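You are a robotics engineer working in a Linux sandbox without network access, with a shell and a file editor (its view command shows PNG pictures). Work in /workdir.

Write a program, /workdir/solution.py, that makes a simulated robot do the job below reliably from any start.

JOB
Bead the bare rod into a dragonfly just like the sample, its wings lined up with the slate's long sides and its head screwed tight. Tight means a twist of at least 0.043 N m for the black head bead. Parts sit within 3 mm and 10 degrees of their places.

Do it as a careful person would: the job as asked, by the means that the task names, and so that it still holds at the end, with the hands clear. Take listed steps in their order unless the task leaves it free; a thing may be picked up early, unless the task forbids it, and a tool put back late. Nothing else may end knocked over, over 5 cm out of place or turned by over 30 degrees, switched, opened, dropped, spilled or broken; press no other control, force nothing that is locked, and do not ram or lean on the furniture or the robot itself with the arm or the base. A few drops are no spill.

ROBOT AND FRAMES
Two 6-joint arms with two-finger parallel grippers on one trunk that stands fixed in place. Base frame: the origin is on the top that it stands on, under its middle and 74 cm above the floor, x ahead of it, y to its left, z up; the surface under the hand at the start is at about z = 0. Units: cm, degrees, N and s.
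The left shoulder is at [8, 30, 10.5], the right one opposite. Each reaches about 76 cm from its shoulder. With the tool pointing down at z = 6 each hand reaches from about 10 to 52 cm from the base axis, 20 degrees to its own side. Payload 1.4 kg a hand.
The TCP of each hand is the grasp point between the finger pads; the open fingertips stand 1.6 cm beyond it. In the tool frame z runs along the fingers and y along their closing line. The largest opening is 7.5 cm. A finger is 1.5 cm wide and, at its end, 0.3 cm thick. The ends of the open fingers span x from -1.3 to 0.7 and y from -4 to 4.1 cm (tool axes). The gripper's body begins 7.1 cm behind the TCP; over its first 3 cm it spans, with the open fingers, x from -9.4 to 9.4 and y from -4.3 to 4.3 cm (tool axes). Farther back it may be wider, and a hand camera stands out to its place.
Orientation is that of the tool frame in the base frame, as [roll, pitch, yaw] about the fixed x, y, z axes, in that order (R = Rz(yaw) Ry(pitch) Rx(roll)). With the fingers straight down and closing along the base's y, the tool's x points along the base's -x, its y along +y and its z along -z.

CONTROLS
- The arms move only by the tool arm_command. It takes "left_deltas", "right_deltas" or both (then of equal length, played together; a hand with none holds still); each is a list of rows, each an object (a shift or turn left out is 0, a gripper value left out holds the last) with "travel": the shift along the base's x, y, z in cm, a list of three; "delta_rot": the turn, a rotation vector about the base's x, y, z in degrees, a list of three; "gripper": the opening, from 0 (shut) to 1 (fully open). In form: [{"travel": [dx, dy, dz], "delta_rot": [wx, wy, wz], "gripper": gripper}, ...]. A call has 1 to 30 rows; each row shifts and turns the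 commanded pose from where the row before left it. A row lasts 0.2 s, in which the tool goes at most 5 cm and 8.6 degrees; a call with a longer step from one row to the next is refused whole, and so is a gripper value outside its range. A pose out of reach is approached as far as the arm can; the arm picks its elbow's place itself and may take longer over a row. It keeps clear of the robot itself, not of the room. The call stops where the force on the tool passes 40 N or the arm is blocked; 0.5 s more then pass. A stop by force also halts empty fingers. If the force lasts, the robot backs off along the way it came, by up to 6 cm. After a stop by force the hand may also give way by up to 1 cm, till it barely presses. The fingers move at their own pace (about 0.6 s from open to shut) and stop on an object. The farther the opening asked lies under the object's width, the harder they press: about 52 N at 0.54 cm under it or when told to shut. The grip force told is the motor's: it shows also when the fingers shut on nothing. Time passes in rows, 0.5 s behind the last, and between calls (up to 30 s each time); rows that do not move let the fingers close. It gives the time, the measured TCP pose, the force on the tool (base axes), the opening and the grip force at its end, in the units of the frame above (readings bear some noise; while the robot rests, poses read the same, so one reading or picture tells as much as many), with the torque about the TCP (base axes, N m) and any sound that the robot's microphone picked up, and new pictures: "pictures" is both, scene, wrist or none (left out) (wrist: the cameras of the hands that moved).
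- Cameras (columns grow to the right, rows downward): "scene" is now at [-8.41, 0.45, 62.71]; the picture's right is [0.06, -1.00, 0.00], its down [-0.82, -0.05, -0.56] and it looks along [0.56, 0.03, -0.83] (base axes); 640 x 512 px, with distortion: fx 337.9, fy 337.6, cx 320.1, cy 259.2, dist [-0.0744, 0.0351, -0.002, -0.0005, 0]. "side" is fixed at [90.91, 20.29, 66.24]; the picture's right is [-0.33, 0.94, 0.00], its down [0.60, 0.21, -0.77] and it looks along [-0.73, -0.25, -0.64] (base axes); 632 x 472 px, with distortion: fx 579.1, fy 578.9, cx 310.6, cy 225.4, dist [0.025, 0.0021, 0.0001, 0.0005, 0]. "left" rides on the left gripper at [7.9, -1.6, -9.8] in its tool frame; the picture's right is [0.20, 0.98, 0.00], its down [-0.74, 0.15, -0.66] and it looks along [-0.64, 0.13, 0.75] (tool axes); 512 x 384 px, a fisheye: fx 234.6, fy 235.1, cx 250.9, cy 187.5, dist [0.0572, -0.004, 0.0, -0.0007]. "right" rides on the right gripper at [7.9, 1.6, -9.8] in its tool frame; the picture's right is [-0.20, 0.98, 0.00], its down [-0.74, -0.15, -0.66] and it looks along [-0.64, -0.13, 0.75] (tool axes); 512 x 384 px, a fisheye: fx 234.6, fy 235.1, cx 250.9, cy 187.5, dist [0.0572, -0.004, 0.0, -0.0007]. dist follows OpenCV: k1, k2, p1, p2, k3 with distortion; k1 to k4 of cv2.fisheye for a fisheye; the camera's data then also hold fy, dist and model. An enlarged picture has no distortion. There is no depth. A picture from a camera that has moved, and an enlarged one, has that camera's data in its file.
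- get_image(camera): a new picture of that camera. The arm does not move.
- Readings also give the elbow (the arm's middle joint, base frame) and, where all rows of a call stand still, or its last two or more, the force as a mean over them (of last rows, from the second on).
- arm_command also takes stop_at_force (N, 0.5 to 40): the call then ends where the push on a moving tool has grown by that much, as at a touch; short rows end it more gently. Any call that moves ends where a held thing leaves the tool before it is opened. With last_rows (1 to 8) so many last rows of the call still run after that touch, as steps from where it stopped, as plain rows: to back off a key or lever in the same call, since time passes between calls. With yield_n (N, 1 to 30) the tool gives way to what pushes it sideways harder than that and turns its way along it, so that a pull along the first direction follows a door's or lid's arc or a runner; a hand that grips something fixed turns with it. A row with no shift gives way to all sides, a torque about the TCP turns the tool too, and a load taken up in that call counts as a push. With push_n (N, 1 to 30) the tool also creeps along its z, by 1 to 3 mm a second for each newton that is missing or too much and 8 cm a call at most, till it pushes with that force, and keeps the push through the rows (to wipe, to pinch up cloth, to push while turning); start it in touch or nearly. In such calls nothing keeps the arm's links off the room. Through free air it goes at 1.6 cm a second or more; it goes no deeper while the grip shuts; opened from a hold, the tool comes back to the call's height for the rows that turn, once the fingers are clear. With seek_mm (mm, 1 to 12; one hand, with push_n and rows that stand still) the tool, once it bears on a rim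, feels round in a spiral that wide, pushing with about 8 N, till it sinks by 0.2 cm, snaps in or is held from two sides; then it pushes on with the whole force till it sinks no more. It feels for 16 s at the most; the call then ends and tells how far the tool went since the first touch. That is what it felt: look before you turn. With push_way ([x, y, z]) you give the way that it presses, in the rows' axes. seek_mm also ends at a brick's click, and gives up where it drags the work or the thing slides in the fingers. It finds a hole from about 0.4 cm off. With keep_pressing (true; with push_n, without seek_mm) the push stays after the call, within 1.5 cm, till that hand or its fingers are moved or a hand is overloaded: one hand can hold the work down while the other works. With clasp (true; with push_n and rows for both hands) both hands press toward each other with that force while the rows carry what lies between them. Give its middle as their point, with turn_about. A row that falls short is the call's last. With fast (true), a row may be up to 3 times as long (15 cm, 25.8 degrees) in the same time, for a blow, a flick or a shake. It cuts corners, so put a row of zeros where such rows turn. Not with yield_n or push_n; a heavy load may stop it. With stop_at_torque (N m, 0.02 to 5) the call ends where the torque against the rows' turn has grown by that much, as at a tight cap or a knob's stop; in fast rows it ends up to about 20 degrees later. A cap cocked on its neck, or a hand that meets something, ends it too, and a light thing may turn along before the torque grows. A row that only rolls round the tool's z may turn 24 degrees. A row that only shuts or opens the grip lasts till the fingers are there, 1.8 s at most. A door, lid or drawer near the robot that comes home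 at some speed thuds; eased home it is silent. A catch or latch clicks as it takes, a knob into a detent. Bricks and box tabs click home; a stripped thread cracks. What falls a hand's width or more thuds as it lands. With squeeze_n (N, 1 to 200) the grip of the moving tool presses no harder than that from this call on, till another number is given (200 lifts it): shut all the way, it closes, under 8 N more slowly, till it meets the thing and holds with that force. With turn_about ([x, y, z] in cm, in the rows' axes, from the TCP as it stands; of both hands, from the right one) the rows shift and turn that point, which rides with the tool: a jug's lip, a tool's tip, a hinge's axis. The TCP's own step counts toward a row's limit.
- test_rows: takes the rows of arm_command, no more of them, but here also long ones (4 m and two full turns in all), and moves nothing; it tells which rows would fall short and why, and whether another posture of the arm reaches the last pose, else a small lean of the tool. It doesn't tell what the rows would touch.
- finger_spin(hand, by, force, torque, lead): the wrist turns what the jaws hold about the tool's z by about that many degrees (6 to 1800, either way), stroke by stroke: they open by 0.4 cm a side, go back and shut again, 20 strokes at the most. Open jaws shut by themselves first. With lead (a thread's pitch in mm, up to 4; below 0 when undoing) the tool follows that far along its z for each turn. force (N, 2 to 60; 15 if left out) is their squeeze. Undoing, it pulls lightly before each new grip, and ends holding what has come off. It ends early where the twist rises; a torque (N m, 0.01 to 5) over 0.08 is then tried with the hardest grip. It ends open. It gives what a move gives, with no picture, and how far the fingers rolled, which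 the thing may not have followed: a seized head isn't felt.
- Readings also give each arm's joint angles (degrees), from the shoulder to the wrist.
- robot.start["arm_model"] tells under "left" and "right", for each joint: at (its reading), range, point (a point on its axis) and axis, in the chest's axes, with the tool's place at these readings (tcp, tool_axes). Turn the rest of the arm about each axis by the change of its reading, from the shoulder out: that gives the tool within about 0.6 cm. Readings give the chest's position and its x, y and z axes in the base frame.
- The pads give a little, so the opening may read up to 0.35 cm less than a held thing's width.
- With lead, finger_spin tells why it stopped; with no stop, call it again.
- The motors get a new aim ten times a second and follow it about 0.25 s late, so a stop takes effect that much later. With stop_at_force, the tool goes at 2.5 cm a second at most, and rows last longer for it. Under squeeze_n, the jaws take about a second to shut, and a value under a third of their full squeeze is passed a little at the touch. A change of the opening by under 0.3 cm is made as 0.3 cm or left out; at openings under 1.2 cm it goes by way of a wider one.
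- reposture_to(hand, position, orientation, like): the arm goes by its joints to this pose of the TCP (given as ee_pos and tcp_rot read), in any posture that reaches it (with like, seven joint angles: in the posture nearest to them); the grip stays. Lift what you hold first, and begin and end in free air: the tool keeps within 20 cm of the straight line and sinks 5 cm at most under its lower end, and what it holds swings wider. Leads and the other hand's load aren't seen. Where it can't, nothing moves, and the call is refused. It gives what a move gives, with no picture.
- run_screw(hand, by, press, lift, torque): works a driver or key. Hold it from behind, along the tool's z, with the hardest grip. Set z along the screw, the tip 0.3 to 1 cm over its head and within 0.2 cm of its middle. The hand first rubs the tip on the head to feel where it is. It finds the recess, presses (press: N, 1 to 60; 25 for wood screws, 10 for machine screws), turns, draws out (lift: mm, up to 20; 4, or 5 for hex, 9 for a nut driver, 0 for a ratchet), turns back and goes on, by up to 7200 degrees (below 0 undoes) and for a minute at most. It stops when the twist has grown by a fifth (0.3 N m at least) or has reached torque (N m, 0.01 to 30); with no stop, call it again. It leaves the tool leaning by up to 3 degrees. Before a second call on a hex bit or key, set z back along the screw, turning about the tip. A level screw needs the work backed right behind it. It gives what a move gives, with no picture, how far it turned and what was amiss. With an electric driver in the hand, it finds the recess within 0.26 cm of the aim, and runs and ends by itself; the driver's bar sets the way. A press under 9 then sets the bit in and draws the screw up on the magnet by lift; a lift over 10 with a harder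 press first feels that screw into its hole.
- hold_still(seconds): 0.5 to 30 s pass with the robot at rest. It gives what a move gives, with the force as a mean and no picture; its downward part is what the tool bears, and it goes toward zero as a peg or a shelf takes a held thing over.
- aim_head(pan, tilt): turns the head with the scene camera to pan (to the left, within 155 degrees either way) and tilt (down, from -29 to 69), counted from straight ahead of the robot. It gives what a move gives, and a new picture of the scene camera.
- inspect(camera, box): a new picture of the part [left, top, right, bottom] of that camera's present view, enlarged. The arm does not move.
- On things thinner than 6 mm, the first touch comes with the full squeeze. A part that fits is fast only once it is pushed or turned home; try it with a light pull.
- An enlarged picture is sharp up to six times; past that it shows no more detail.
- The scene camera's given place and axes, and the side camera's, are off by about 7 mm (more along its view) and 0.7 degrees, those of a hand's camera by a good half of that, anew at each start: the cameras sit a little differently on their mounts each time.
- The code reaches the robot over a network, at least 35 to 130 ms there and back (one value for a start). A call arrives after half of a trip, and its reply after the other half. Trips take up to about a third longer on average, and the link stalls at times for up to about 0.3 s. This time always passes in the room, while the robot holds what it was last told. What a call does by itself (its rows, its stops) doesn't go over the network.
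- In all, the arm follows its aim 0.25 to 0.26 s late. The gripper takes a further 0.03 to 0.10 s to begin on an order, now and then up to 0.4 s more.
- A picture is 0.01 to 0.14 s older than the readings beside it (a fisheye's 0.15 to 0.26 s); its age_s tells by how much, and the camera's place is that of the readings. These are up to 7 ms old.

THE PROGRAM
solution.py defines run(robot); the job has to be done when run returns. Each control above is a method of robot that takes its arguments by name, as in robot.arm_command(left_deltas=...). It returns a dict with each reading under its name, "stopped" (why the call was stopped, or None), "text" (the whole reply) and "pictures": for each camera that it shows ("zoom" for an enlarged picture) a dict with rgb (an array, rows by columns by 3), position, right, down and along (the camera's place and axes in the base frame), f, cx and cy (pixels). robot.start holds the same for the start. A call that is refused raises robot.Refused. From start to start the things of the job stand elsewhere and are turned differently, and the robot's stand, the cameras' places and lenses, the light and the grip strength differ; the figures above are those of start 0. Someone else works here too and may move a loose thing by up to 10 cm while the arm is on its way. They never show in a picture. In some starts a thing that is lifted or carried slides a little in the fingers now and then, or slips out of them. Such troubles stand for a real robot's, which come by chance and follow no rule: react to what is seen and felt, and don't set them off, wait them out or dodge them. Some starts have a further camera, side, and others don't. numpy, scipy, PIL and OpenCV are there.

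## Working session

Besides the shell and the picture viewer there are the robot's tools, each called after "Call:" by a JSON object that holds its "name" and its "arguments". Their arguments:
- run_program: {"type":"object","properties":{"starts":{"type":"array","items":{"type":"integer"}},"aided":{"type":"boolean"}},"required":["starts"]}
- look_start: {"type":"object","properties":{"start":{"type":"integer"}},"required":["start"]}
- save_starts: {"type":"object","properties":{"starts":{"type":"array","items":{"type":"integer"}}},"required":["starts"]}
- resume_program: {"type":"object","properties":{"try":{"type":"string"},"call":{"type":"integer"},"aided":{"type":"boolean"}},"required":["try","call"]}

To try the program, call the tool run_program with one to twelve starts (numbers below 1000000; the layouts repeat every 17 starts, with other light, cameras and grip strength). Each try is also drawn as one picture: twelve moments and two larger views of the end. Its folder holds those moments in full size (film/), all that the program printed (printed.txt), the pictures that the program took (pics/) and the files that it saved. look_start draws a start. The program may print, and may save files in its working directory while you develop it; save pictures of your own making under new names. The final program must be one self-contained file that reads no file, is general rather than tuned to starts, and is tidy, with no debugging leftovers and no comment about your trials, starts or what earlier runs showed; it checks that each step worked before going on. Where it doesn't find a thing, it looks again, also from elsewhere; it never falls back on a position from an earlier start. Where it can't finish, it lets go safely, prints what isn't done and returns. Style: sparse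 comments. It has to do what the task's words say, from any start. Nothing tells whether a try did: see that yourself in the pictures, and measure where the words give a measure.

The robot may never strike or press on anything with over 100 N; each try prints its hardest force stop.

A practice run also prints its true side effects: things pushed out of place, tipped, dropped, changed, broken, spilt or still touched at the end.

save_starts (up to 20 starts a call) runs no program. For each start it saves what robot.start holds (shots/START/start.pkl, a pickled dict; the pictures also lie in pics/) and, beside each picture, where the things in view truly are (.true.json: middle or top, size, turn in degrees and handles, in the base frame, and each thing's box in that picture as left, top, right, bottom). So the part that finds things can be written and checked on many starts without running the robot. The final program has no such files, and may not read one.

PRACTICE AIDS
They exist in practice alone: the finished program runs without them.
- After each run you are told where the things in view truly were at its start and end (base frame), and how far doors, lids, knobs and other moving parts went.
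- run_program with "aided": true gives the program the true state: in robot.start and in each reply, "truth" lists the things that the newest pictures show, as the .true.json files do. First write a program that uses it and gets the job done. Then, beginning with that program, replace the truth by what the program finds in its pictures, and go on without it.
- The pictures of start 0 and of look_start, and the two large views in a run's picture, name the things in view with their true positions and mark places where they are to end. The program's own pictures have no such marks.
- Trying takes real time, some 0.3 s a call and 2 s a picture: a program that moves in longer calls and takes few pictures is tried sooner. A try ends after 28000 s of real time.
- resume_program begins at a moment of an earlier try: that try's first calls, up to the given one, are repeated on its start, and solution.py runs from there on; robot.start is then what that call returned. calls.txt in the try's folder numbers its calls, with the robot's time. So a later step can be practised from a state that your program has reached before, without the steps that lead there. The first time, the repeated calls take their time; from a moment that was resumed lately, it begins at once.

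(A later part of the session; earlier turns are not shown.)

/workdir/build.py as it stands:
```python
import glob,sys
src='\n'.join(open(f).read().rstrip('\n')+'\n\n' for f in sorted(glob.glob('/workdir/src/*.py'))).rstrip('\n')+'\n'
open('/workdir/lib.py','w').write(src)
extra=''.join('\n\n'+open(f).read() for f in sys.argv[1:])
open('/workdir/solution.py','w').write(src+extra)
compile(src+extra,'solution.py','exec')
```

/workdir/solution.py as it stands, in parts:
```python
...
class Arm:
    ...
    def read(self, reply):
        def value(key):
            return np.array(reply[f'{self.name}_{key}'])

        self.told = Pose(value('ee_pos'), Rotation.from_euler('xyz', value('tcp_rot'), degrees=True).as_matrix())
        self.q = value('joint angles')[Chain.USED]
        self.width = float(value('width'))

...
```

View /workdir/v/m.png

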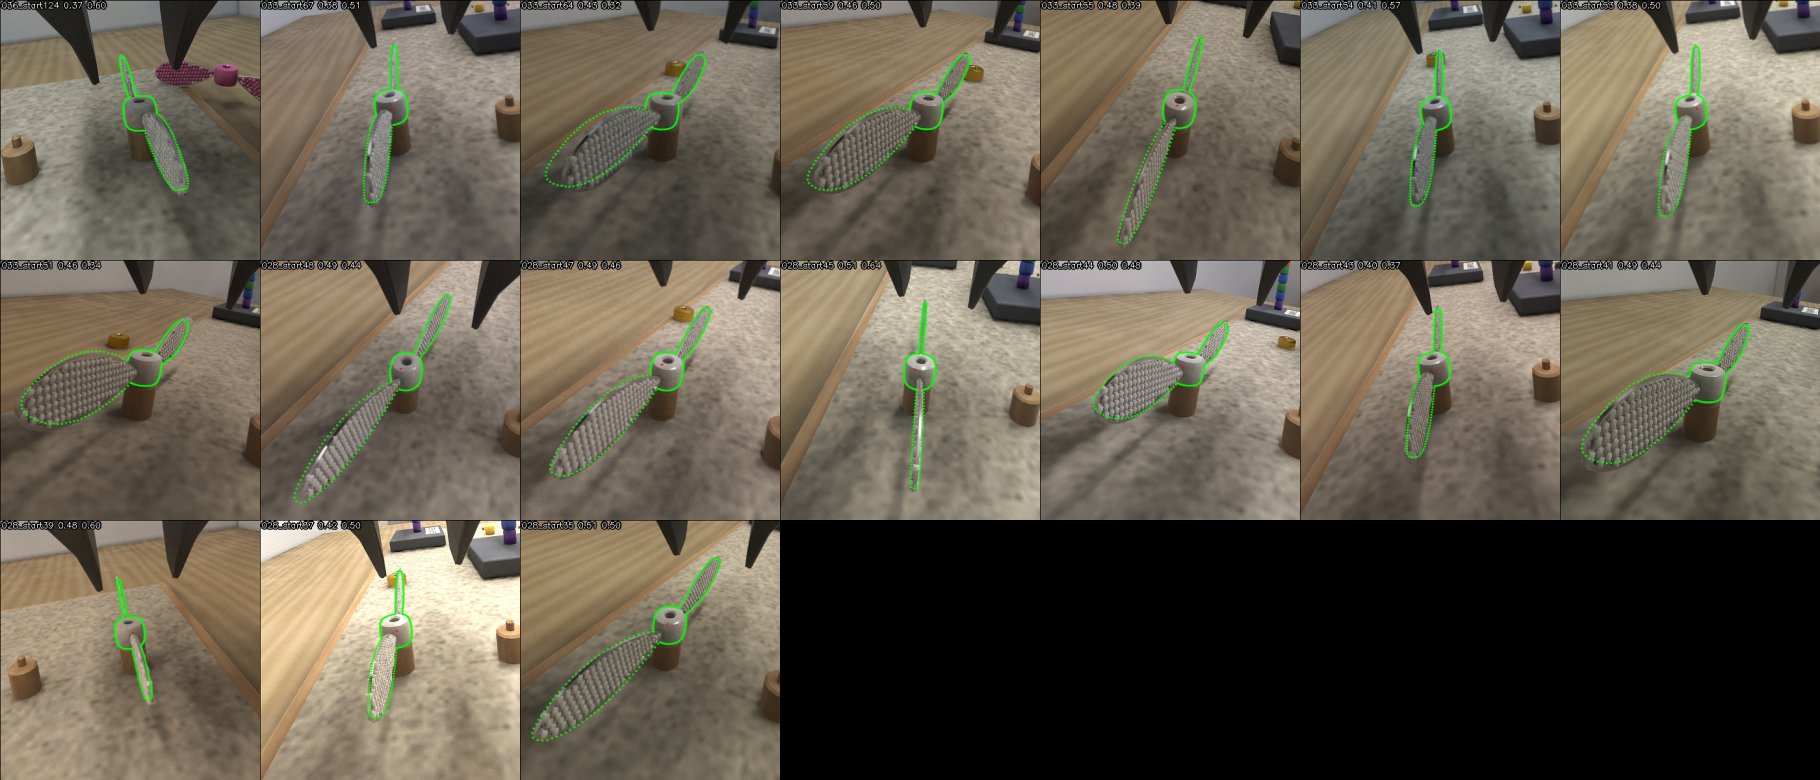

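```bash
cd /workdir && cat > exp/noscrew.py <<'EOF'
def screw_tight(bench):
    raise KeyboardInterrupt
_pl2=Arm.play;_t0=time.time()
def _play2(self,*a,**k):
    if _T[0]>1150 or time.time()-_t0>2500:raise KeyboardInterrupt
    return _pl(self,*a,**k)
_pl0=_pl
def _pl(self,*a,**k):
    if _T[0]>1150 or time.time()-_t0>2500:raise KeyboardInterrupt
    return _pl0(self,*a,**k)
_run2=run
def run(robot):
    try:_run2(robot)
    except KeyboardInterrupt:print('cut at',_T,'done',_B[0].done,round(time.time()-_t0))
EOF
sed -i '/^_pl2=/s/_pl2=Arm.play;//; /^def _play2/,+2d' exp/noscrew.py; cat exp/noscrew.py; python build.py exp/trace.py exp/noscrew.py && python -c "import ast;ast.parse(open('solution.py').read())"
```

```text
def screw_tight(bench):
    raise KeyboardInterrupt
_t0=time.time()
_pl0=_pl
def _pl(self,*a,**k):
    if _T[0]>1150 or time.time()-_t0>2500:raise KeyboardInterrupt
    return _pl0(self,*a,**k)
_run2=run
def run(robot):
    try:_run2(robot)
    except KeyboardInterrupt:print('cut at',_T,'done',_B[0].done,round(time.time()-_t0))
```

Call:
{"name": "run_program", "arguments": {"starts": [122,124,127,134,136,138,140,145,146,147,150,152], "aided": true}}

```text
start 122: the program ran to its end; ended at 839 s after 496 calls; force stops 0; side effects: none; picture: runs/037_start122/film.png
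truly, at the start (base frame, cm): slate rod stand middle [37.5, 5.5, 9.5], turned 0.0 degrees; purple bead middle [43.7, 18.4, 1.8], turned -24.0 degrees; blue bead middle [42.7, 14.4, 1.7], turned 86.0 degrees; green bead middle [33.4, -11.2, 0.7], turned 27.0 degrees; blue bead middle [13.0, -0.4, 1.7], turned -92.0 degrees; green bead middle [51.0, -2.8, 1.7], turned -74.0 degrees; orange bead middle [26.2, 9.2, 1.7], turned -17.0 degrees; gold spacer bead middle [33.8, 17.3, 1.5], turned 12.0 degrees; pink wing pair middle [21.7, 20.9, 1.7], turned -165.0 degrees; large teal bead middle [28.6, -12.3, 0.8], turned 150.0 degrees; white wing pair middle [20.5, 16.0, 3.5], turned 0.0 degrees; gold spacer bead middle [65.4, 3.2, 1.5], turned -44.0 degrees; black head bead middle [41.4, -4.2, 2.0], turned -11.0 degrees; sample dragonfly middle [54.0, 15.5, 10.2], turned 0.0 degrees; cream bead board middle [37.5, 6.5, 1.5], turned 0.0 degrees; yellow bead middle [54.0, 4.0, 1.7], turned 0.0 degrees
truly, at the end (base frame, cm): slate rod stand middle [37.5, 5.5, 9.5], turned 0.0 degrees; purple bead middle [37.5, 5.5, 3.6], turned 137.0 degrees; blue bead middle [37.5, 5.5, 7.9], turned 12.0 degrees; green bead middle [37.5, 5.5, 9.3], turned 2.0 degrees; blue bead middle [37.5, 5.5, 5.1], turned -132.0 degrees; green bead middle [37.5, 5.5, 6.5], turned -95.0 degrees; orange bead middle [37.5, 5.5, 10.6], turned 9.0 degrees; gold spacer bead middle [37.5, 5.5, 16.8], turned 13.0 degrees; pink wing pair middle [37.5, 5.5, 12.4], turned 178.0 degrees; large teal bead middle [37.5, 5.5, 14.3], turned 136.0 degrees; white wing pair middle [37.5, 5.5, 16.2], turned 1.0 degrees; gold spacer bead middle [37.5, 5.5, 11.8], turned -12.0 degrees; black head bead middle [37.5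, 5.5, 18.8], turned -14.0 degrees; red bead middle [22.0, -1.5, 1.7], turned 0.0 degrees; cream bead board middle [37.5, 6.5, 1.5], turned 0.0 degrees; yellow bead middle [54.0, 4.0, 1.7], turned 0.0 degrees
Setback: the hand does not see the teal bead in the expected place.
cut at [839.3, 496] done 12 1984

start 124: the program ran to its end; ended at 778 s after 444 calls; force stops 0; side effects: none; picture: runs/037_start124/film.png
truly, at the start (base frame, cm): slate rod stand middle [42.5, -5.5, 9.5], turned -180.0 degrees; purple bead middle [35.7, -14.5, 1.8], turned 127.0 degrees; blue bead middle [41.4, -20.6, 1.7], turned 91.0 degrees; green bead middle [65.5, -6.0, 1.7], turned -5.0 degrees; blue bead middle [35.5, 6.8, 1.7], turned 139.0 degrees; green bead middle [40.3, 2.1, 1.7], turned 132.0 degrees; orange bead middle [43.6, -16.1, 1.7], turned 19.0 degrees; gold spacer bead middle [53.2, -7.1, 1.5], turned -34.0 degrees; pink wing pair middle [64.8, -22.6, 1.7], turned 45.0 degrees; large teal bead middle [28.2, 5.8, 1.8], turned -56.0 degrees; white wing pair middle [59.5, -16.0, 3.5], turned 180.0 degrees; gold spacer bead middle [13.9, -8.2, 1.5], turned -59.0 degrees; black head bead middle [23.4, 9.2, 1.0], turned 70.0 degrees; sample dragonfly middle [26.0, -15.5, 10.2], turned 180.0 degrees; cream bead board middle [42.5, -6.5, 1.5], turned 180.0 degrees; yellow bead middle [26.0, -4.0, 1.7], turned 180.0 degrees
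truly, at the end (base frame, cm): slate rod stand middle [42.5, -5.5, 9.5], turned 180.0 degrees; purple bead middle [42.5, -5.5, 3.6], turned -170.0 degrees; blue bead middle [42.6, -5.5, 5.1], turned 90.0 degrees; green bead middle [42.5, -5.5, 6.5], turned 9.0 degrees; blue bead middle [42.5, -5.5, 7.9], turned 144.0 degrees; green bead middle [42.5, -5.5, 9.3], turned 142.0 degrees; orange bead middle [42.5, -5.5, 10.6], turned 21.0 degrees; gold spacer bead middle [42.5, -5.5, 16.8], turned -98.0 degrees; pink wing pair middle [42.5, -5.5, 12.4], turned 3.0 degrees; large teal bead middle [42.5, -5.5, 14.3], turned -46.0 degrees; white wing pair middle [42.5, -5.5, 16.2], turned 179.0 degrees; gold spacer bead middle [42.5, -5.5, 11.8], turned -8.0 degrees; black head bead middle [42.5, -5.5, 18.9], turned 19.0 degrees; yellow bead middle [26.0, -4.0, 1.7], turned -180.0 degrees; sample dragonfly middle [26.0, -15.5, 10.2], turned 180.0 degrees; cream bead board middle [42.5, -6.5, 1.5], turned -180.0 degrees
cut at [778.2, 444] done 12 1739

start 127: the program ran to its end; ended at 704 s after 428 calls; force stops 0; side effects: none; picture: runs/037_start127/film.png
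truly, at the start (base frame, cm): slate rod stand middle [37.5, 5.5, 9.5], turned 0.0 degrees; purple bead middle [57.1, 4.2, 1.8], turned -143.0 degrees; blue bead middle [20.2, 2.3, 1.7], turned -113.0 degrees; green bead middle [14.1, -2.0, 1.7], turned -82.0 degrees; blue bead middle [31.1, -4.8, 1.7], turned 133.0 degrees; green bead middle [47.4, -3.8, 1.7], turned 31.0 degrees; orange bead middle [48.2, 8.1, 1.7], turned 5.0 degrees; gold spacer bead middle [32.1, 16.7, 1.5], turned 67.0 degrees; pink wing pair middle [38.7, 21.1, 1.7], turned 127.0 degrees; large teal bead middle [15.8, -7.3, 1.8], turned -92.0 degrees; white wing pair middle [20.5, 16.0, 3.5], turned 0.0 degrees; gold spacer bead middle [37.6, -6.1, 1.5], turned 100.0 degrees; black head bead middle [54.4, -4.1, 2.0], turned 156.0 degrees; sample dragonfly middle [54.0, 15.5, 10.2], turned 0.0 degrees; cream bead board middle [37.5, 6.5, 1.5], turned 0.0 degrees; yellow bead middle [54.0, 4.0, 1.7], turned 0.0 degrees
truly, at the end (base frame, cm): slate rod stand middle [37.5, 5.5, 9.5], turned 0.0 degrees; purple bead middle [37.5, 5.4, 3.6], turned -146.0 degrees; blue bead middle [37.5, 5.4, 5.1], turned -78.0 degrees; green bead middle [37.5, 5.4, 6.5], turned -97.0 degrees; blue bead middle [37.5, 5.4, 7.9], turned 114.0 degrees; green bead middle [37.5, 5.4, 9.3], turned 24.0 degrees; orange bead middle [37.5, 5.5, 10.6], turned -6.0 degrees; gold spacer bead middle [37.5, 5.5, 16.8], turned 64.0 degrees; pink wing pair middle [37.5, 5.5, 12.4], turned 179.0 degrees; large teal bead middle [37.5, 5.5, 14.3], turned -44.0 degrees; white wing pair middle [37.5, 5.5, 16.2], turned 0.0 degrees; gold spacer bead middle [37.5, 5.5, 11.8], turned 91.0 degrees; black head bead middle [37.5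, 5.5, 18.8], turned 171.0 degrees; red bead middle [22.0, -1.5, 1.7], turned 0.0 degrees; cream bead board middle [37.5, 6.5, 1.5], turned 0.0 degrees; sample dragonfly middle [54.0, 15.5, 10.2], turned 0.0 degrees
cut at [703.5, 428] done 12 1691

start 134: the program ran to its end; ended at 946 s after 567 calls; force stops 0; side effects: none; picture: runs/037_start134/film.png
truly, at the start (base frame, cm): slate rod stand middle [37.5, 5.5, 9.5], turned 0.0 degrees; purple bead middle [45.9, 8.8, 1.8], turned -9.0 degrees; blue bead middle [41.3, 19.7, 1.7], turned 14.0 degrees; green bead middle [18.5, -1.2, 1.7], turned -66.0 degrees; blue bead middle [26.6, -9.7, 0.7], turned 91.0 degrees; green bead middle [56.6, -9.4, 0.7], turned 75.0 degrees; orange bead middle [42.3, 14.7, 1.7], turned 94.0 degrees; gold spacer bead middle [36.6, 21.9, 0.8], turned 179.0 degrees; pink wing pair middle [18.8, 21.3, 1.2], turned -179.0 degrees; large teal bead middle [15.0, -6.8, 1.8], turned 138.0 degrees; white wing pair middle [20.5, 16.0, 3.5], turned 0.0 degrees; gold spacer bead middle [66.3, 4.6, 1.5], turned 175.0 degrees; black head bead middle [34.5, -14.9, 1.0], turned -68.0 degrees; sample dragonfly middle [54.0, 15.5, 10.2], turned 0.0 degrees; cream bead board middle [37.5, 6.5, 1.5], turned 0.0 degrees; yellow bead middle [54.0, 4.0, 1.7], turned 0.0 degrees
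truly, at the end (base frame, cm): slate rod stand middle [37.5, 5.5, 9.5], turned 0.0 degrees; purple bead middle [37.4, 5.5, 3.6], turned -1.0 degrees; blue bead middle [37.4, 5.5, 7.9], turned -41.0 degrees; green bead middle [37.5, 5.4, 9.3], turned -89.0 degrees; blue bead middle [37.5, 5.5, 5.1], turned 41.0 degrees; green bead middle [37.5, 5.4, 6.5], turned 11.0 degrees; orange bead middle [37.5, 5.5, 10.6], turned 118.0 degrees; gold spacer bead middle [37.4, 5.5, 16.8], turned -115.0 degrees; pink wing pair middle [37.5, 5.5, 12.4], turned 180.0 degrees; large teal bead middle [37.4, 5.5, 14.3], turned -180.0 degrees; white wing pair middle [37.4, 5.5, 16.2], turned -2.0 degrees; gold spacer bead middle [37.5, 5.5, 11.8], turned 166.0 degrees; black head bead middle [37.5, 5.5, 18.8], turned -70.0 degrees; red bead middle [22.0, -1.5, 1.7], turned 0.0 degrees; cream bead board middle [37.5, 6.5, 1.5], turned 0.0 degrees; sample dragonfly middle [54.0, 15.5, 10.2], turned 0.0 degrees
Setback: the hand does not see the orange bead in the expected place.
Setback: the right arm was held up: right hand out of reach, approached as far as the arm can: row 12 (row 12: the arm would meet the other arm; short by 0.8 cm and 1.0 degrees).
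Setback: the right arm was held up: right hand out of reach, approached as far as the arm can: row 2 (row 2: the arm would meet the other arm; short by 0.3 cm and 0.0 degrees).
Setback: the right arm was held up: right hand out of reach, approached as far as the arm can: row 2 (row 2: the arm would meet the other arm; short by 2.2 cm and 0.0 degrees).
Setback: the right arm was held up: right hand out of reach, approached as far as the arm can: row 1 (row 1: the arm would meet the other arm; short by 0.3 cm and 1.0 degrees).
cut at [946.0, 567] done 12 2172

start 136: the program ran to its end; ended at 838 s after 470 calls; force stops 0; side effects: none; picture: runs/037_start136/film.png
truly, at the start (base frame, cm): slate rod stand middle [37.5, 5.5, 9.5], turned 0.0 degrees; purple bead middle [34.8, 16.5, 1.8], turned -140.0 degrees; blue bead middle [30.2, 15.1, 1.7], turned 86.0 degrees; green bead middle [15.2, -8.9, 0.7], turned 28.0 degrees; blue bead middle [20.8, -9.1, 0.7], turned -78.0 degrees; green bead middle [30.1, -5.1, 1.7], turned 141.0 degrees; orange bead middle [28.3, 9.4, 1.7], turned -74.0 degrees; gold spacer bead middle [30.6, 23.4, 0.5], turned 61.0 degrees; pink wing pair middle [20.5, 10.5, 2.4], turned 0.0 degrees; large teal bead middle [11.3, 6.5, 1.8], turned 95.0 degrees; white wing pair middle [20.5, 16.0, 3.5], turned 0.0 degrees; gold spacer bead middle [57.0, -9.4, 0.5], turned -136.0 degrees; black head bead middle [49.8, -7.9, 2.0], turned 129.0 degrees; sample dragonfly middle [54.0, 15.5, 10.2], turned 0.0 degrees; cream bead board middle [37.5, 6.5, 1.5], turned 0.0 degrees; yellow bead middle [54.0, 4.0, 1.7], turned 0.0 degrees
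truly, at the end (base frame, cm): slate rod stand middle [37.5, 5.5, 9.5], turned 0.0 degrees; purple bead middle [37.5, 5.5, 3.6], turned -143.0 degrees; blue bead middle [37.5, 5.5, 7.9], turned 93.0 degrees; green bead middle [37.5, 5.5, 6.5], turned 82.0 degrees; blue bead middle [37.4, 5.5, 5.1], turned -9.0 degrees; green bead middle [37.5, 5.5, 9.3], turned 111.0 degrees; orange bead middle [37.5, 5.5, 10.6], turned -47.0 degrees; gold spacer bead middle [37.5, 5.5, 16.8], turned 88.0 degrees; pink wing pair middle [37.5, 5.5, 12.4], turned 1.0 degrees; large teal bead middle [37.5, 5.5, 14.3], turned 22.0 degrees; white wing pair middle [37.5, 5.5, 16.2], turned -4.0 degrees; gold spacer bead middle [37.5, 5.5, 11.8], turned 163.0 degrees; black head bead middle [37.5, 5.5, 18.8], turned 136.0 degrees; red bead middle [22.0, -1.5, 1.7], turned 0.0 degrees; cream bead board middle [37.5, 6.5, 1.5], turned 0.0 degrees; yellow bead middle [54.0, 4.0, 1.7], turned 0.0 degrees
cut at [838.3, 470] done 12 1867

start 138: the program ran to its end; ended at 1105 s after 576 calls; force stops 0; side effects: dfly head is still touched; picture: runs/037_start138/film.png
truly, at the start (base frame, cm): slate rod stand middle [37.5, 5.5, 9.5], turned 0.0 degrees; purple bead middle [56.3, 7.4, 1.8], turned -149.0 degrees; blue bead middle [17.8, 6.9, 1.7], turned -101.0 degrees; green bead middle [17.9, -5.0, 1.7], turned 30.0 degrees; blue bead middle [37.6, -0.7, 1.7], turned -18.0 degrees; green bead middle [53.2, -5.6, 1.7], turned 130.0 degrees; orange bead middle [52.7, 8.1, 1.7], turned -111.0 degrees; gold spacer bead middle [27.4, 3.3, 1.5], turned -46.0 degrees; pink wing pair middle [38.3, 13.8, 2.2], turned 10.0 degrees; large teal bead middle [25.6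, -5.5, 1.8], turned 95.0 degrees; white wing pair middle [20.5, 16.0, 3.5], turned 0.0 degrees; gold spacer bead middle [71.3, 4.5, 0.5], turned -130.0 degrees; black head bead middle [46.4, -6.9, 2.0], turned 126.0 degrees; sample dragonfly middle [54.0, 15.5, 10.2], turned 0.0 degrees; cream bead board middle [37.5, 6.5, 1.5], turned 0.0 degrees; yellow bead middle [54.0, 4.0, 1.7], turned 0.0 degrees
truly, at the end (base frame, cm): slate rod stand middle [37.5, 5.5, 9.5], turned 0.0 degrees; purple bead middle [37.5, 5.4, 3.6], turned -161.0 degrees; blue bead middle [37.5, 5.5, 5.1], turned -91.0 degrees; green bead middle [37.5, 5.5, 6.5], turned 2.0 degrees; blue bead middle [37.5, 5.5, 7.9], turned -63.0 degrees; green bead middle [37.5, 5.5, 9.3], turned 128.0 degrees; orange bead middle [37.5, 5.5, 10.6], turned -132.0 degrees; gold spacer bead middle [37.5, 5.5, 11.8], turned -22.0 degrees; pink wing pair middle [37.5, 5.5, 12.4], turned 2.0 degrees; large teal bead middle [37.5, 5.5, 14.3], turned 73.0 degrees; white wing pair middle [37.5, 5.5, 16.2], turned 1.0 degrees; gold spacer bead middle [37.5, 5.5, 16.8], turned -128.0 degrees; black head bead middle [37.5, 5.5, 18.9], turned 165.0 degrees; cream bead board middle [37.5, 6.5, 1.5], turned 0.0 degrees; red bead middle [22.0, -1.5, 1.7], turned 0.0 degrees; yellow bead middle [54.0, 4.0, 1.7], turned 0.0 degrees
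Setback: the hand does not see the gold bead in the expected place.
Setback: the hand does not see the gold bead in the expected place.
Setback: the hand does not see the teal bead in the expected place.
cut at [1104.5, 576] done 11 2502

start 140: the program ran to its end; ended at 694 s after 440 calls; force stops 0; side effects: none; picture: runs/037_start140/film.png
truly, at the start (base frame, cm): slate rod stand middle [42.2, 4.5, 9.5], turned 2.0 degrees; purple bead middle [61.8, 5.0, 1.8], turned 117.0 degrees; blue bead middle [47.5, 17.1, 1.7], turned 76.0 degrees; green bead middle [23.2, -8.2, 1.7], turned 167.0 degrees; blue bead middle [15.3, 14.6, 1.7], turned -75.0 degrees; green bead middle [63.1, 0.1, 1.7], turned -98.0 degrees; orange bead middle [32.1, 22.7, 0.7], turned 14.0 degrees; gold spacer bead middle [34.2, 2.5, 1.5], turned -126.0 degrees; pink wing pair middle [22.4, 6.8, 2.2], turned 20.0 degrees; large teal bead middle [42.2, -6.9, 1.8], turned 155.0 degrees; white wing pair middle [24.8, 14.4, 3.5], turned 2.0 degrees; gold spacer bead middle [48.9, -11.5, 0.5], turned -136.0 degrees; black head bead middle [52.8, -3.0, 2.0], turned -123.0 degrees; sample dragonfly middle [58.3, 15.1, 10.2], turned 2.0 degrees; cream bead board middle [42.2, 5.5, 1.5], turned 2.0 degrees; red bead middle [27.0, -3.1, 1.7], turned 2.0 degrees
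truly, at the end (base frame, cm): slate rod stand middle [42.2, 4.5, 9.5], turned 2.0 degrees; purple bead middle [42.2, 4.5, 3.6], turned 106.0 degrees; blue bead middle [42.2, 4.5, 7.9], turned 75.0 degrees; green bead middle [42.2, 4.5, 6.5], turned 131.0 degrees; blue bead middle [42.2, 4.5, 5.1], turned -96.0 degrees; green bead middle [42.2, 4.5, 9.3], turned -110.0 degrees; orange bead middle [42.2, 4.5, 10.6], turned -1.0 degrees; gold spacer bead middle [42.2, 4.5, 11.8], turned -136.0 degrees; pink wing pair middle [42.2, 4.5, 12.4], turned 3.0 degrees; large teal bead middle [42.2, 4.5, 14.3], turned 144.0 degrees; white wing pair middle [42.2, 4.5, 16.2], turned 3.0 degrees; gold spacer bead middle [42.2, 4.5, 16.8], turned -135.0 degrees; black head bead middle [42.2, 4.5, 18.8], turned -114.0 degrees; red bead middle [27.0, -3.1, 1.7], turned 2.0 degrees; cream bead board middle [42.2, 5.5, 1.5], turned 2.0 degrees; yellow bead middle [58.8, 3.6, 1.7], turned 2.0 degrees
cut at [693.9, 440] done 12 1722

start 145: the program ran to its end; ended at 976 s after 632 calls; force stops 0; side effects: none; picture: runs/037_start145/film.png
truly, at the start (base frame, cm): slate rod stand middle [37.5, 5.5, 9.5], turned 0.0 degrees; purple bead middle [40.8, 12.6, 1.8], turned 51.0 degrees; blue bead middle [40.5, 18.7, 1.7], turned -61.0 degrees; green bead middle [35.1, -7.5, 1.7], turned -48.0 degrees; blue bead middle [8.1, 12.5, 1.7], turned -81.0 degrees; green bead middle [58.6, -3.3, 1.7], turned 166.0 degrees; orange bead middle [46.5, 5.4, 1.7], turned 72.0 degrees; gold spacer bead middle [21.4, 18.8, 1.5], turned 80.0 degrees; pink wing pair middle [23.5, 23.0, 1.2], turned 179.0 degrees; large teal bead middle [30.4, -9.2, 1.1], turned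 -35.0 degrees; white wing pair middle [20.5, 16.0, 3.5], turned 0.0 degrees; gold spacer bead middle [25.6, -9.4, 0.5], turned -103.0 degrees; black head bead middle [47.3, 0.5, 2.0], turned 114.0 degrees; sample dragonfly middle [54.0, 15.5, 10.2], turned 0.0 degrees; cream bead board middle [37.5, 6.5, 1.5], turned 0.0 degrees; yellow bead middle [54.0, 4.0, 1.7], turned 0.0 degrees
truly, at the end (base frame, cm): slate rod stand middle [37.5, 5.4, 9.5], turned 0.0 degrees; purple bead middle [37.5, 5.4, 3.6], turned 22.0 degrees; blue bead middle [37.5, 5.4, 7.9], turned -128.0 degrees; green bead middle [37.5, 5.4, 6.5], turned -60.0 degrees; blue bead middle [37.5, 5.4, 5.1], turned -160.0 degrees; green bead middle [37.5, 5.4, 9.3], turned 172.0 degrees; orange bead middle [37.5, 5.4, 10.6], turned 82.0 degrees; gold spacer bead middle [37.5, 5.4, 16.8], turned 142.0 degrees; pink wing pair middle [37.5, 5.4, 12.4], turned 179.0 degrees; large teal bead middle [37.5, 5.4, 14.3], turned 12.0 degrees; white wing pair middle [37.5, 5.4, 16.2], turned 1.0 degrees; gold spacer bead middle [37.5, 5.4, 11.8], turned -169.0 degrees; black head bead middle [37.5, 5.4, 18.8], turned 114.0 degrees; red bead middle [22.0, -1.5, 1.7], turned 0.0 degrees; cream bead board middle [37.5, 6.5, 1.5], turned 0.0 degrees; yellow bead middle [54.0, 4.0, 1.7], turned 0.0 degrees
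Setback: the pink wings could not be lined up with the rod.
Setback: the pink wings could not be lined up with the rod.
Setback: the pink wings could not be lined up with the rod.
cut at [976.3, 632] done 12 2362

start 146: the program ran to its end; ended at 1154 s after 606 calls; force stops 0; side effects: dfly head is still touched; picture: runs/037_start146/film.png
truly, at the start (base frame, cm): slate rod stand middle [37.5, 5.5, 9.5], turned 0.0 degrees; purple bead middle [36.1, 20.6, 1.8], turned -37.0 degrees; blue bead middle [29.9, 15.6, 1.7], turned -123.0 degrees; green bead middle [18.7, -12.1, 0.7], turned 9.0 degrees; blue bead middle [14.1, 4.0, 1.7], turned -58.0 degrees; green bead middle [67.6, 8.0, 1.7], turned 75.0 degrees; orange bead middle [28.4, 3.4, 1.7], turned -87.0 degrees; gold spacer bead middle [37.9, 12.5, 1.5], turned -178.0 degrees; pink wing pair middle [20.5, 10.5, 2.4], turned 0.0 degrees; large teal bead middle [55.9, -5.3, 1.8], turned -107.0 degrees; white wing pair middle [20.5, 16.0, 3.5], turned 0.0 degrees; gold spacer bead middle [32.7, -9.3, 0.5], turned -55.0 degrees; black head bead middle [45.2, -11.1, 1.0], turned -33.0 degrees; sample dragonfly middle [54.0, 15.5, 10.2], turned 0.0 degrees; cream bead board middle [37.5, 6.5, 1.5], turned 0.0 degrees; yellow bead middle [54.0, 4.0, 1.7], turned 0.0 degrees
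truly, at the end (base frame, cm): slate rod stand middle [37.3, 5.4, 9.5], turned -1.0 degrees; purple bead middle [37.3, 5.4, 3.6], turned -46.0 degrees; blue bead middle [37.3, 5.3, 7.9], turned -135.0 degrees; green bead middle [37.3, 5.4, 9.3], turned -119.0 degrees; blue bead middle [37.3, 5.4, 5.1], turned -12.0 degrees; green bead middle [37.3, 5.4, 6.5], turned 43.0 degrees; orange bead middle [37.3, 5.4, 10.6], turned -46.0 degrees; gold spacer bead middle [37.4, 5.4, 16.8], turned -174.0 degrees; pink wing pair middle [37.3, 5.4, 12.4], turned -1.0 degrees; large teal bead middle [37.3, 5.4, 14.3], turned -55.0 degrees; white wing pair middle [37.3, 5.4, 16.2], turned 0.0 degrees; gold spacer bead middle [37.3, 5.4, 11.8], turned -96.0 degrees; black head bead middle [37.1, 5.6, 19.7], turned -62.0 degrees; red bead middle [22.0, -1.5, 1.7], turned 0.0 degrees; cream bead board middle [37.5, 6.5, 1.5], turned 0.0 degrees; sample dragonfly middle [54.0, 15.5, 10.2], turned 0.0 degrees
cut at [1153.7, 606] done 11 2500

start 147: the program ran to its end; ended at 779 s after 444 calls; force stops 0; side effects: none; picture: runs/037_start147/film.png
truly, at the start (base frame, cm): slate rod stand middle [43.2, 4.9, 9.5], turned 2.0 degrees; purple bead middle [62.1, 8.0, 1.8], turned -154.0 degrees; blue bead middle [46.7, 17.1, 1.7], turned 39.0 degrees; green bead middle [14.2, 11.3, 1.7], turned -71.0 degrees; blue bead middle [23.2, -8.7, 1.7], turned -174.0 degrees; green bead middle [41.8, -13.4, 0.7], turned -179.0 degrees; orange bead middle [36.8, 12.4, 1.7], turned -146.0 degrees; gold spacer bead middle [21.0, 23.0, 0.5], turned -115.0 degrees; pink wing pair middle [38.8, 21.2, 1.7], turned -144.0 degrees; large teal bead middle [52.9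, -2.0, 1.8], turned -174.0 degrees; white wing pair middle [25.9, 14.8, 3.5], turned 2.0 degrees; gold spacer bead middle [32.6, -8.1, 1.5], turned -129.0 degrees; black head bead middle [64.2, -10.1, 1.0], turned 10.0 degrees; sample dragonfly middle [59.4, 15.4, 10.2], turned 2.0 degrees; cream bead board middle [43.1, 5.9, 1.5], turned 2.0 degrees; red bead middle [27.9, -2.6, 1.7], turned 2.0 degrees
truly, at the end (base frame, cm): slate rod stand middle [43.2, 4.9, 9.5], turned 2.0 degrees; purple bead middle [43.2, 4.9, 3.6], turned 174.0 degrees; blue bead middle [43.2, 4.9, 7.9], turned 40.0 degrees; green bead middle [43.2, 4.9, 6.5], turned -129.0 degrees; blue bead middle [43.1, 4.9, 5.1], turned -167.0 degrees; green bead middle [43.1, 4.9, 9.3], turned -4.0 degrees; orange bead middle [43.1, 4.9, 10.6], turned -139.0 degrees; gold spacer bead middle [21.0, 23.0, 0.5], turned -115.0 degrees; pink wing pair middle [43.2, 4.9, 12.4], turned 179.0 degrees; large teal bead middle [43.2, 4.9, 14.3], turned -171.0 degrees; white wing pair middle [43.2, 4.9, 16.2], turned 3.0 degrees; gold spacer bead middle [43.1, 4.9, 11.8], turned -139.0 degrees; black head bead middle [64.2, -10.1, 1.0], turned 10.0 degrees; cream bead board middle [43.1, 5.9, 1.5], turned 2.0 degrees; red bead middle [27.9, -2.6, 1.7], turned 2.0 degrees; sample dragonfly middle [59.4, 15.4, 10.2], turned 2.0 degrees
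Setback: the left arm was held up: left hand out of reach, approached as far as the arm can: row 13 (row 13: the arm would meet the robot's body; short by 1.2 cm and 2.0 degrees).
Setback: the left arm was held up: left hand out of reach, approached as far as the arm can: row 13 (row 13: the arm would meet the robot's body; short by 0.5 cm and 1.0 degrees).
Setback: the left arm was held up: left hand out of reach, approached as far as the arm can: row 1 (row 1: the arm would meet the robot's body; short by 1.0 cm and 1.0 degrees).
Setback: the left arm was held up: left hand out of reach, approached as far as the arm can: row 1 (row 1: the arm would meet the robot's body; short by 1.2 cm and 1.0 degrees).
Setback: the left arm was held up: left hand out of reach, approached as far as the arm can: row 1 (row 1: the arm would meet the robot's body; short by 1.2 cm and 1.0 degrees).
Setback: the left arm was held up: left hand out of reach, approached as far as the arm can: row 1 (row 1: the arm would meet the robot's body; short by 1.2 cm and 1.0 degrees).
Setback: the left arm was held up: left hand out of reach, approached as far as the arm can: row 1 (row 1: the arm would meet the robot's body; short by 1.1 cm and 1.0 degrees).
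Setback: the left arm was held up: left hand out of reach, approached as far as the arm can: row 1 (row 1: the arm would meet the robot's body; short by 1.2 cm and 1.0 degrees).
Not done: the rod lacks the gold bead, black head bead.
time [778.9, 444] done 10

start 150: the program ran to its end; ended at 1007 s after 525 calls; force stops 0; side effects: none; picture: runs/037_start150/film.png
truly, at the start (base frame, cm): slate rod stand middle [37.5, 5.5, 9.5], turned 0.0 degrees; purple bead middle [33.9, 13.3, 1.8], turned -33.0 degrees; blue bead middle [31.9, 23.0, 0.7], turned 138.0 degrees; green bead middle [15.6, -9.8, 0.7], turned 128.0 degrees; blue bead middle [12.0, 9.8, 1.7], turned -131.0 degrees; green bead middle [67.8, 4.1, 1.7], turned -59.0 degrees; orange bead middle [36.7, 18.9, 1.7], turned -121.0 degrees; gold spacer bead middle [19.6, 6.4, 1.5], turned -44.0 degrees; pink wing pair middle [18.0, 21.4, 1.7], turned 21.0 degrees; large teal bead middle [12.0, 5.9, 1.8], turned 102.0 degrees; white wing pair middle [20.5, 16.0, 3.5], turned 0.0 degrees; gold spacer bead middle [64.4, 8.8, 1.5], turned 40.0 degrees; black head bead middle [35.0, -1.0, 2.0], turned 87.0 degrees; sample dragonfly middle [54.0, 15.5, 10.2], turned 0.0 degrees; cream bead board middle [37.5, 6.5, 1.5], turned 0.0 degrees; yellow bead middle [54.0, 4.0, 1.7], turned 0.0 degrees
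truly, at the end (base frame, cm): slate rod stand middle [37.5, 5.5, 9.5], turned 0.0 degrees; purple bead middle [37.6, 5.5, 3.6], turned -40.0 degrees; blue bead middle [37.5, 5.5, 7.9], turned 179.0 degrees; green bead middle [37.5, 5.5, 6.5], turned -169.0 degrees; blue bead middle [37.5, 5.5, 5.1], turned -167.0 degrees; green bead middle [37.5, 5.5, 9.3], turned -16.0 degrees; orange bead middle [37.5, 5.5, 10.6], turned -142.0 degrees; gold spacer bead middle [37.5, 5.5, 11.8], turned -12.0 degrees; pink wing pair middle [37.5, 5.5, 12.4], turned 2.0 degrees; large teal bead middle [37.5, 5.5, 14.3], turned 135.0 degrees; white wing pair middle [37.5, 5.5, 16.2], turned 1.0 degrees; gold spacer bead middle [37.5, 5.5, 16.8], turned 4.0 degrees; black head bead middle [37.5, 5.5, 18.8], turned 61.0 degrees; red bead middle [22.0, -1.5, 1.7], turned 0.0 degrees; cream bead board middle [37.5, 6.5, 1.5], turned 0.0 degrees; sample dragonfly middle [54.0, 15.5, 10.2], turned 0.0 degrees
cut at [1006.7, 525] done 12 2401

start 152: the program ran to its end; ended at 1080 s after 630 calls; force stops 2, the hardest at 40 N; side effects: none; picture: runs/037_start152/film.png
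truly, at the start (base frame, cm): slate rod stand middle [39.9, 6.1, 9.5], turned -3.0 degrees; purple bead middle [54.4, 9.1, 1.8], turned 5.0 degrees; blue bead middle [23.8, 7.7, 1.7], turned 54.0 degrees; green bead middle [23.2, -7.3, 0.7], turned 92.0 degrees; blue bead middle [14.1, 3.4, 1.7], turned 146.0 degrees; green bead middle [37.9, -1.2, 1.7], turned -42.0 degrees; orange bead middle [38.0, 13.4, 1.7], turned -20.0 degrees; gold spacer bead middle [48.3, 9.1, 1.5], turned 18.0 degrees; pink wing pair middle [30.7, 9.2, 2.2], turned 104.0 degrees; large teal bead middle [32.1, -3.9, 1.8], turned 69.0 degrees; white wing pair middle [23.5, 17.5, 3.5], turned -3.0 degrees; gold spacer bead middle [69.1, -1.7, 1.5], turned -39.0 degrees; black head bead middle [60.3, -8.0, 2.0], turned -163.0 degrees; sample dragonfly middle [56.9, 15.3, 10.2], turned -3.0 degrees; cream bead board middle [40.0, 7.1, 1.5], turned -3.0 degrees; yellow bead middle [56.3, 3.8, 1.7], turned -3.0 degrees
truly, at the end (base frame, cm): slate rod stand middle [39.9, 6.1, 9.5], turned -3.0 degrees; purple bead middle [40.0, 6.2, 3.6], turned -53.0 degrees; blue bead middle [40.0, 6.2, 7.9], turned -17.0 degrees; green bead middle [39.9, 6.1, 6.5], turned 46.0 degrees; blue bead middle [39.9, 6.1, 5.1], turned 84.0 degrees; green bead middle [40.0, 6.1, 9.3], turned -63.0 degrees; orange bead middle [40.0, 6.1, 10.6], turned 1.0 degrees; gold spacer bead middle [39.9, 6.1, 11.8], turned 6.0 degrees; pink wing pair middle [39.9, 6.1, 12.4], turned 178.0 degrees; large teal bead middle [39.9, 6.2, 14.3], turned 71.0 degrees; white wing pair middle [23.5, 17.5, 3.5], turned -3.0 degrees; gold spacer bead middle [62.8, -1.5, 1.5], turned -37.0 degrees; black head bead middle [60.3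, -8.0, 2.0], turned -163.0 degrees; red bead middle [24.1, -0.1, 1.7], turned -3.0 degrees; cream bead board middle [40.0, 7.1, 1.5], turned -3.0 degrees; yellow bead middle [56.3, 3.8, 1.7], turned -3.0 degrees
Setback: the hand does not see the gold bead in the expected place.
Setback: the purple bead could not be lined up with the rod.
Setback: the purple bead could not be lined up with the rod.
Setback: the left arm was held up: stopped in row 9 (left hand): the force on the tool passed its limit at 40 N (the readings are from after the stop); the commanded pose is now the measured one.
Setback: the left arm was held up: stopped in row 3 (left hand): the force on the tool passed its limit at 40 N (the readings are from after the stop); the commanded pose is now the measured one.
Setback: the hand does not see the blue bead in the expected place.
cut at [1079.5, 630] done 9 2500
```

```bash
cd /workdir && python build.py; grep -a "!!\|HEARD\|TEXT\|REACH" runs/037_*/log.txt | grep -v add_part | cut -c10-260
```

```text
start122/log.txt:154#95 HEARD  thud
start122/log.txt:204#125 HEARD  thud
start122/log.txt:260#162 HEARD  thud
start122/log.txt:578#330 examine R teal[ 28.13 -12.37   0.66]z[ 0. -0.  1.]x-0s1.05 !! the hand does not see the teal bead in the expected place
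start124/log.txt:92#57 HEARD  thud
start124/log.txt:132#85 HEARD  thud
start124/log.txt:241#150 HEARD  thud
start124/log.txt:305#188 HEARD  thud
start127/log.txt:89#58 HEARD  thud
start127/log.txt:152#94 HEARD  thud
start127/log.txt:211#127 HEARD  thud
start127/log.txt:247#155 HEARD  thud
start134/log.txt:108#64 HEARD  thud
start134/log.txt:153#94 HEARD  thud
start134/log.txt:257#143 HEARD  thud
start134/log.txt:296#171 HEARD  thud
start134/log.txt:367#214 examine L orange[43.01 14.33  1.61]z[0. 0. 1.]x0s1.35 !! the hand does not see the orange bead in the expected place
start134/log.txt:560#334 REACH ['right hand out of reach, approached as far as the arm can: row 12 (row 12: the arm would meet the other arm; short by 0.8 cm and 1.0 degrees)'] [[-13.4, -53.1, 0.0, 112.4, 68.0, 88.1, -3.5], [89.0, 42.6, 0.0, 60.0, 59.
start134/log.txt:584#353 REACH ['right hand out of reach, approached as far as the arm can: row 2 (row 2: the arm would meet the other arm; short by 0.3 cm and 0.0 degrees)'] [[-13.5, -53.0, 0.0, 112.4, 68.1, 88.0, -3.5], [89.3, 45.7, 0.0, 58.1, 59.7,
start134/log.txt:584#353 close_in R pink [19.07 21.26  2.04]z[-0. -0.  1.]x2 [-0.75 -0.16  1.22]z[ 0.71  0.16 -0.68]x-168 !! the right arm was held up: right hand out of reach, approached as far as the arm can: row 2 (row 2: the arm would meet the oth
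start134/log.txt:586#354 REACH ['right hand out of reach, approached as far as the arm can: row 2 (row 2: the arm would meet the other arm; short by 2.2 cm and 0.0 degrees)'] [[-13.5, -53.0, 0.0, 112.4, 68.1, 88.0, -3.5], [89.2, 45.7, 0.0, 58.0, 59.5,
start134/log.txt:587#355 REACH ['right hand out of reach, approached as far as the arm can: row 1 (row 1: the arm would meet the other arm; short by 0.3 cm and 1.0 degrees)'] [[-13.5, -53.0, 0.0, 112.4, 68.1, 88.0, -3.5], [89.2, 45.7, 0.0, 58.0, 59.5,
start136/log.txt:104#64 HEARD  thud
start136/log.txt:156#95 HEARD  thud
start136/log.txt:345#201 HEARD  thud
start138/log.txt:59#28 examine R gold[71.76  4.61  0.54]z[-0.  0.  1.]x0s1.08 !! the hand does not see the gold bead in the expected place
start138/log.txt:59#28 slide_closer  D(3.3 r [71.99  6.56  5.07]z[ 0.88  0.32 -0.34]x115 [ -0.94 -13.47   0.  ]) !! the hand does not see the gold bead in the expected place
start138/log.txt:106#46 examine R gold[71.76  4.61  0.55]z[0. 0. 1.]x0s1.09 !! the hand does not see the gold bead in the expected place
start138/log.txt:106#46 slide_closer  D(3.3 r [71.99  6.56  5.07]z[ 0.88  0.32 -0.34]x115 [ -0.94 -13.47   0.  ]) !! the hand does not see the gold bead in the expected place
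start138/log.txt:377#167 HEARD  thud
start138/log.txt:421#195 HEARD  thud
start138/log.txt:486#231 HEARD  thud
start138/log.txt:818#418 examine R teal[26.16 -5.46  1.66]z[ 0. -0.  1.]x0s1.24 !! the hand does not see the teal bead in the expected place
start140/log.txt:121#77 HEARD  thud
start140/log.txt:155#103 HEARD  thud
start140/log.txt:212#137 HEARD  thud
start140/log.txt:251#165 HEARD  thud
start140/log.txt:330#213 HEARD  thud
start145/log.txt:94#60 HEARD  thud
start145/log.txt:137#88 HEARD  thud
start145/log.txt:171#114 HEARD  thud
start146/log.txt:92#59 HEARD  thud
start146/log.txt:300#167 HEARD  thud
start146/log.txt:370#209 HEARD  thud
start146/log.txt:431#244 HEARD  thud
start147/log.txt:114#62 HEARD  thud
start147/log.txt:186#100 HEARD  thud
start147/log.txt:287#156 HEARD  thud
start147/log.txt:345#190 HEARD  thud
start147/log.txt:756#421 REACH ["left hand out of reach, approached as far as the arm can: row 13 (row 13: the arm would meet the robot's body; short by 1.2 cm and 2.0 degrees)"] [[9.6, -44.5, 0.0, 142.2, 40.9, 72.7, -21.2], [-5.1, -51.6, 0.0, 114.8, 
start147/log.txt:774#438 REACH ["left hand out of reach, approached as far as the arm can: row 13 (row 13: the arm would meet the robot's body; short by 0.5 cm and 1.0 degrees)"] [[8.8, -39.9, 0.0, 146.1, 33.7, 76.0, -16.6], [-4.9, -51.6, 0.0, 114.8, 
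start147/log.txt:775#439 REACH ["left hand out of reach, approached as far as the arm can: row 1 (row 1: the arm would meet the robot's body; short by 1.0 cm and 1.0 degrees)"] [[8.8, -40.0, 0.0, 146.1, 34.4, 75.6, -17.4], [-4.9, -51.6, 0.0, 114.8, 66
start147/log.txt:776#440 REACH ["left hand out of reach, approached as far as the arm can: row 1 (row 1: the arm would meet the robot's body; short by 1.2 cm and 1.0 degrees)"] [[8.8, -40.1, 0.0, 146.1, 34.5, 75.6, -17.4], [-4.9, -51.6, 0.0, 114.7, 66
start147/log.txt:776#441 REACH ["left hand out of reach, approached as far as the arm can: row 1 (row 1: the arm would meet the robot's body; short by 1.2 cm and 1.0 degrees)"] [[8.8, -40.1, 0.0, 146.1, 34.5, 75.6, -17.4], [-4.9, -51.6, 0.0, 114.7, 66
start147/log.txt:777#442 REACH ["left hand out of reach, approached as far as the arm can: row 1 (row 1: the arm would meet the robot's body; short by 1.2 cm and 1.0 degrees)"] [[8.8, -40.1, 0.0, 146.1, 34.5, 75.6, -17.4], [-4.9, -51.6, 0.0, 114.7, 66
start147/log.txt:778#443 REACH ["left hand out of reach, approached as far as the arm can: row 1 (row 1: the arm would meet the robot's body; short by 1.1 cm and 1.0 degrees)"] [[8.8, -40.1, 0.0, 146.1, 34.5, 75.6, -17.4], [-4.9, -51.6, 0.0, 114.7, 66
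start147/log.txt:779#444 REACH ["left hand out of reach, approached as far as the arm can: row 1 (row 1: the arm would meet the robot's body; short by 1.2 cm and 1.0 degrees)"] [[8.8, -40.1, 0.0, 146.1, 34.5, 75.6, -17.4], [-4.9, -51.6, 0.0, 114.7, 66
start150/log.txt:415#197 HEARD  thud
start150/log.txt:488#238 HEARD  thud
start150/log.txt:684#353 TEXT the left upper arm leant on something, up to 10 N
start150/log.txt:689#355 TEXT the left upper arm leant on something, up to 16 N
start150/log.txt:694#357 TEXT the left upper arm leant on something, up to 29 N
start150/log.txt:698#358 TEXT the left upper arm leant on something, up to 22 N
start150/log.txt:700#360 TEXT the left upper arm leant on something, up to 16 N
start152/log.txt:62#27 examine R gold[69.53 -1.87  1.56]z[ 0. -0.  1.]x-0s1.19 !! the hand does not see the gold bead in the expected place
start152/log.txt:62#27 slide_closer  D(-1.0 r [72.2  -2.84  5.59]z[ 0.72  0.45 -0.53]x-72 [-7.43 -1.04  0.  ]) !! the hand does not see the gold bead in the expected place
start152/log.txt:398#253 HEARD  thud
start152/log.txt:416#260 close_in L blue [14.55  3.45  1.33]z[0. 0. 1.]x-3 [-0.18  0.5   1.24]z[ 0.2  -0.54 -0.82]x110 !! the left arm was held up: stopped in row 9 (left hand): the force on the tool passed its limit at 40 N (the readings are from aft
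start152/log.txt:478#292 close_in L blue [14.87  2.79  0.78]z[0. 0. 1.]x-1 [-0.15  0.51  1.24]z[ 0.17 -0.55 -0.82]x107 !! the left arm was held up: stopped in row 3 (left hand): the force on the tool passed its limit at 40 N (the readings are from aft
start152/log.txt:579#346 HEARD  thud
start152/log.txt:651#389 HEARD  thud
start152/log.txt:664#394 examine L blue[24.47  7.89  1.61]z[0. 0. 1.]x0s1.32 !! the hand does not see the blue bead in the expected place
start152/log.txt:737#438 HEARD  thud
start152/log.txt:812#480 HEARD  thud
```

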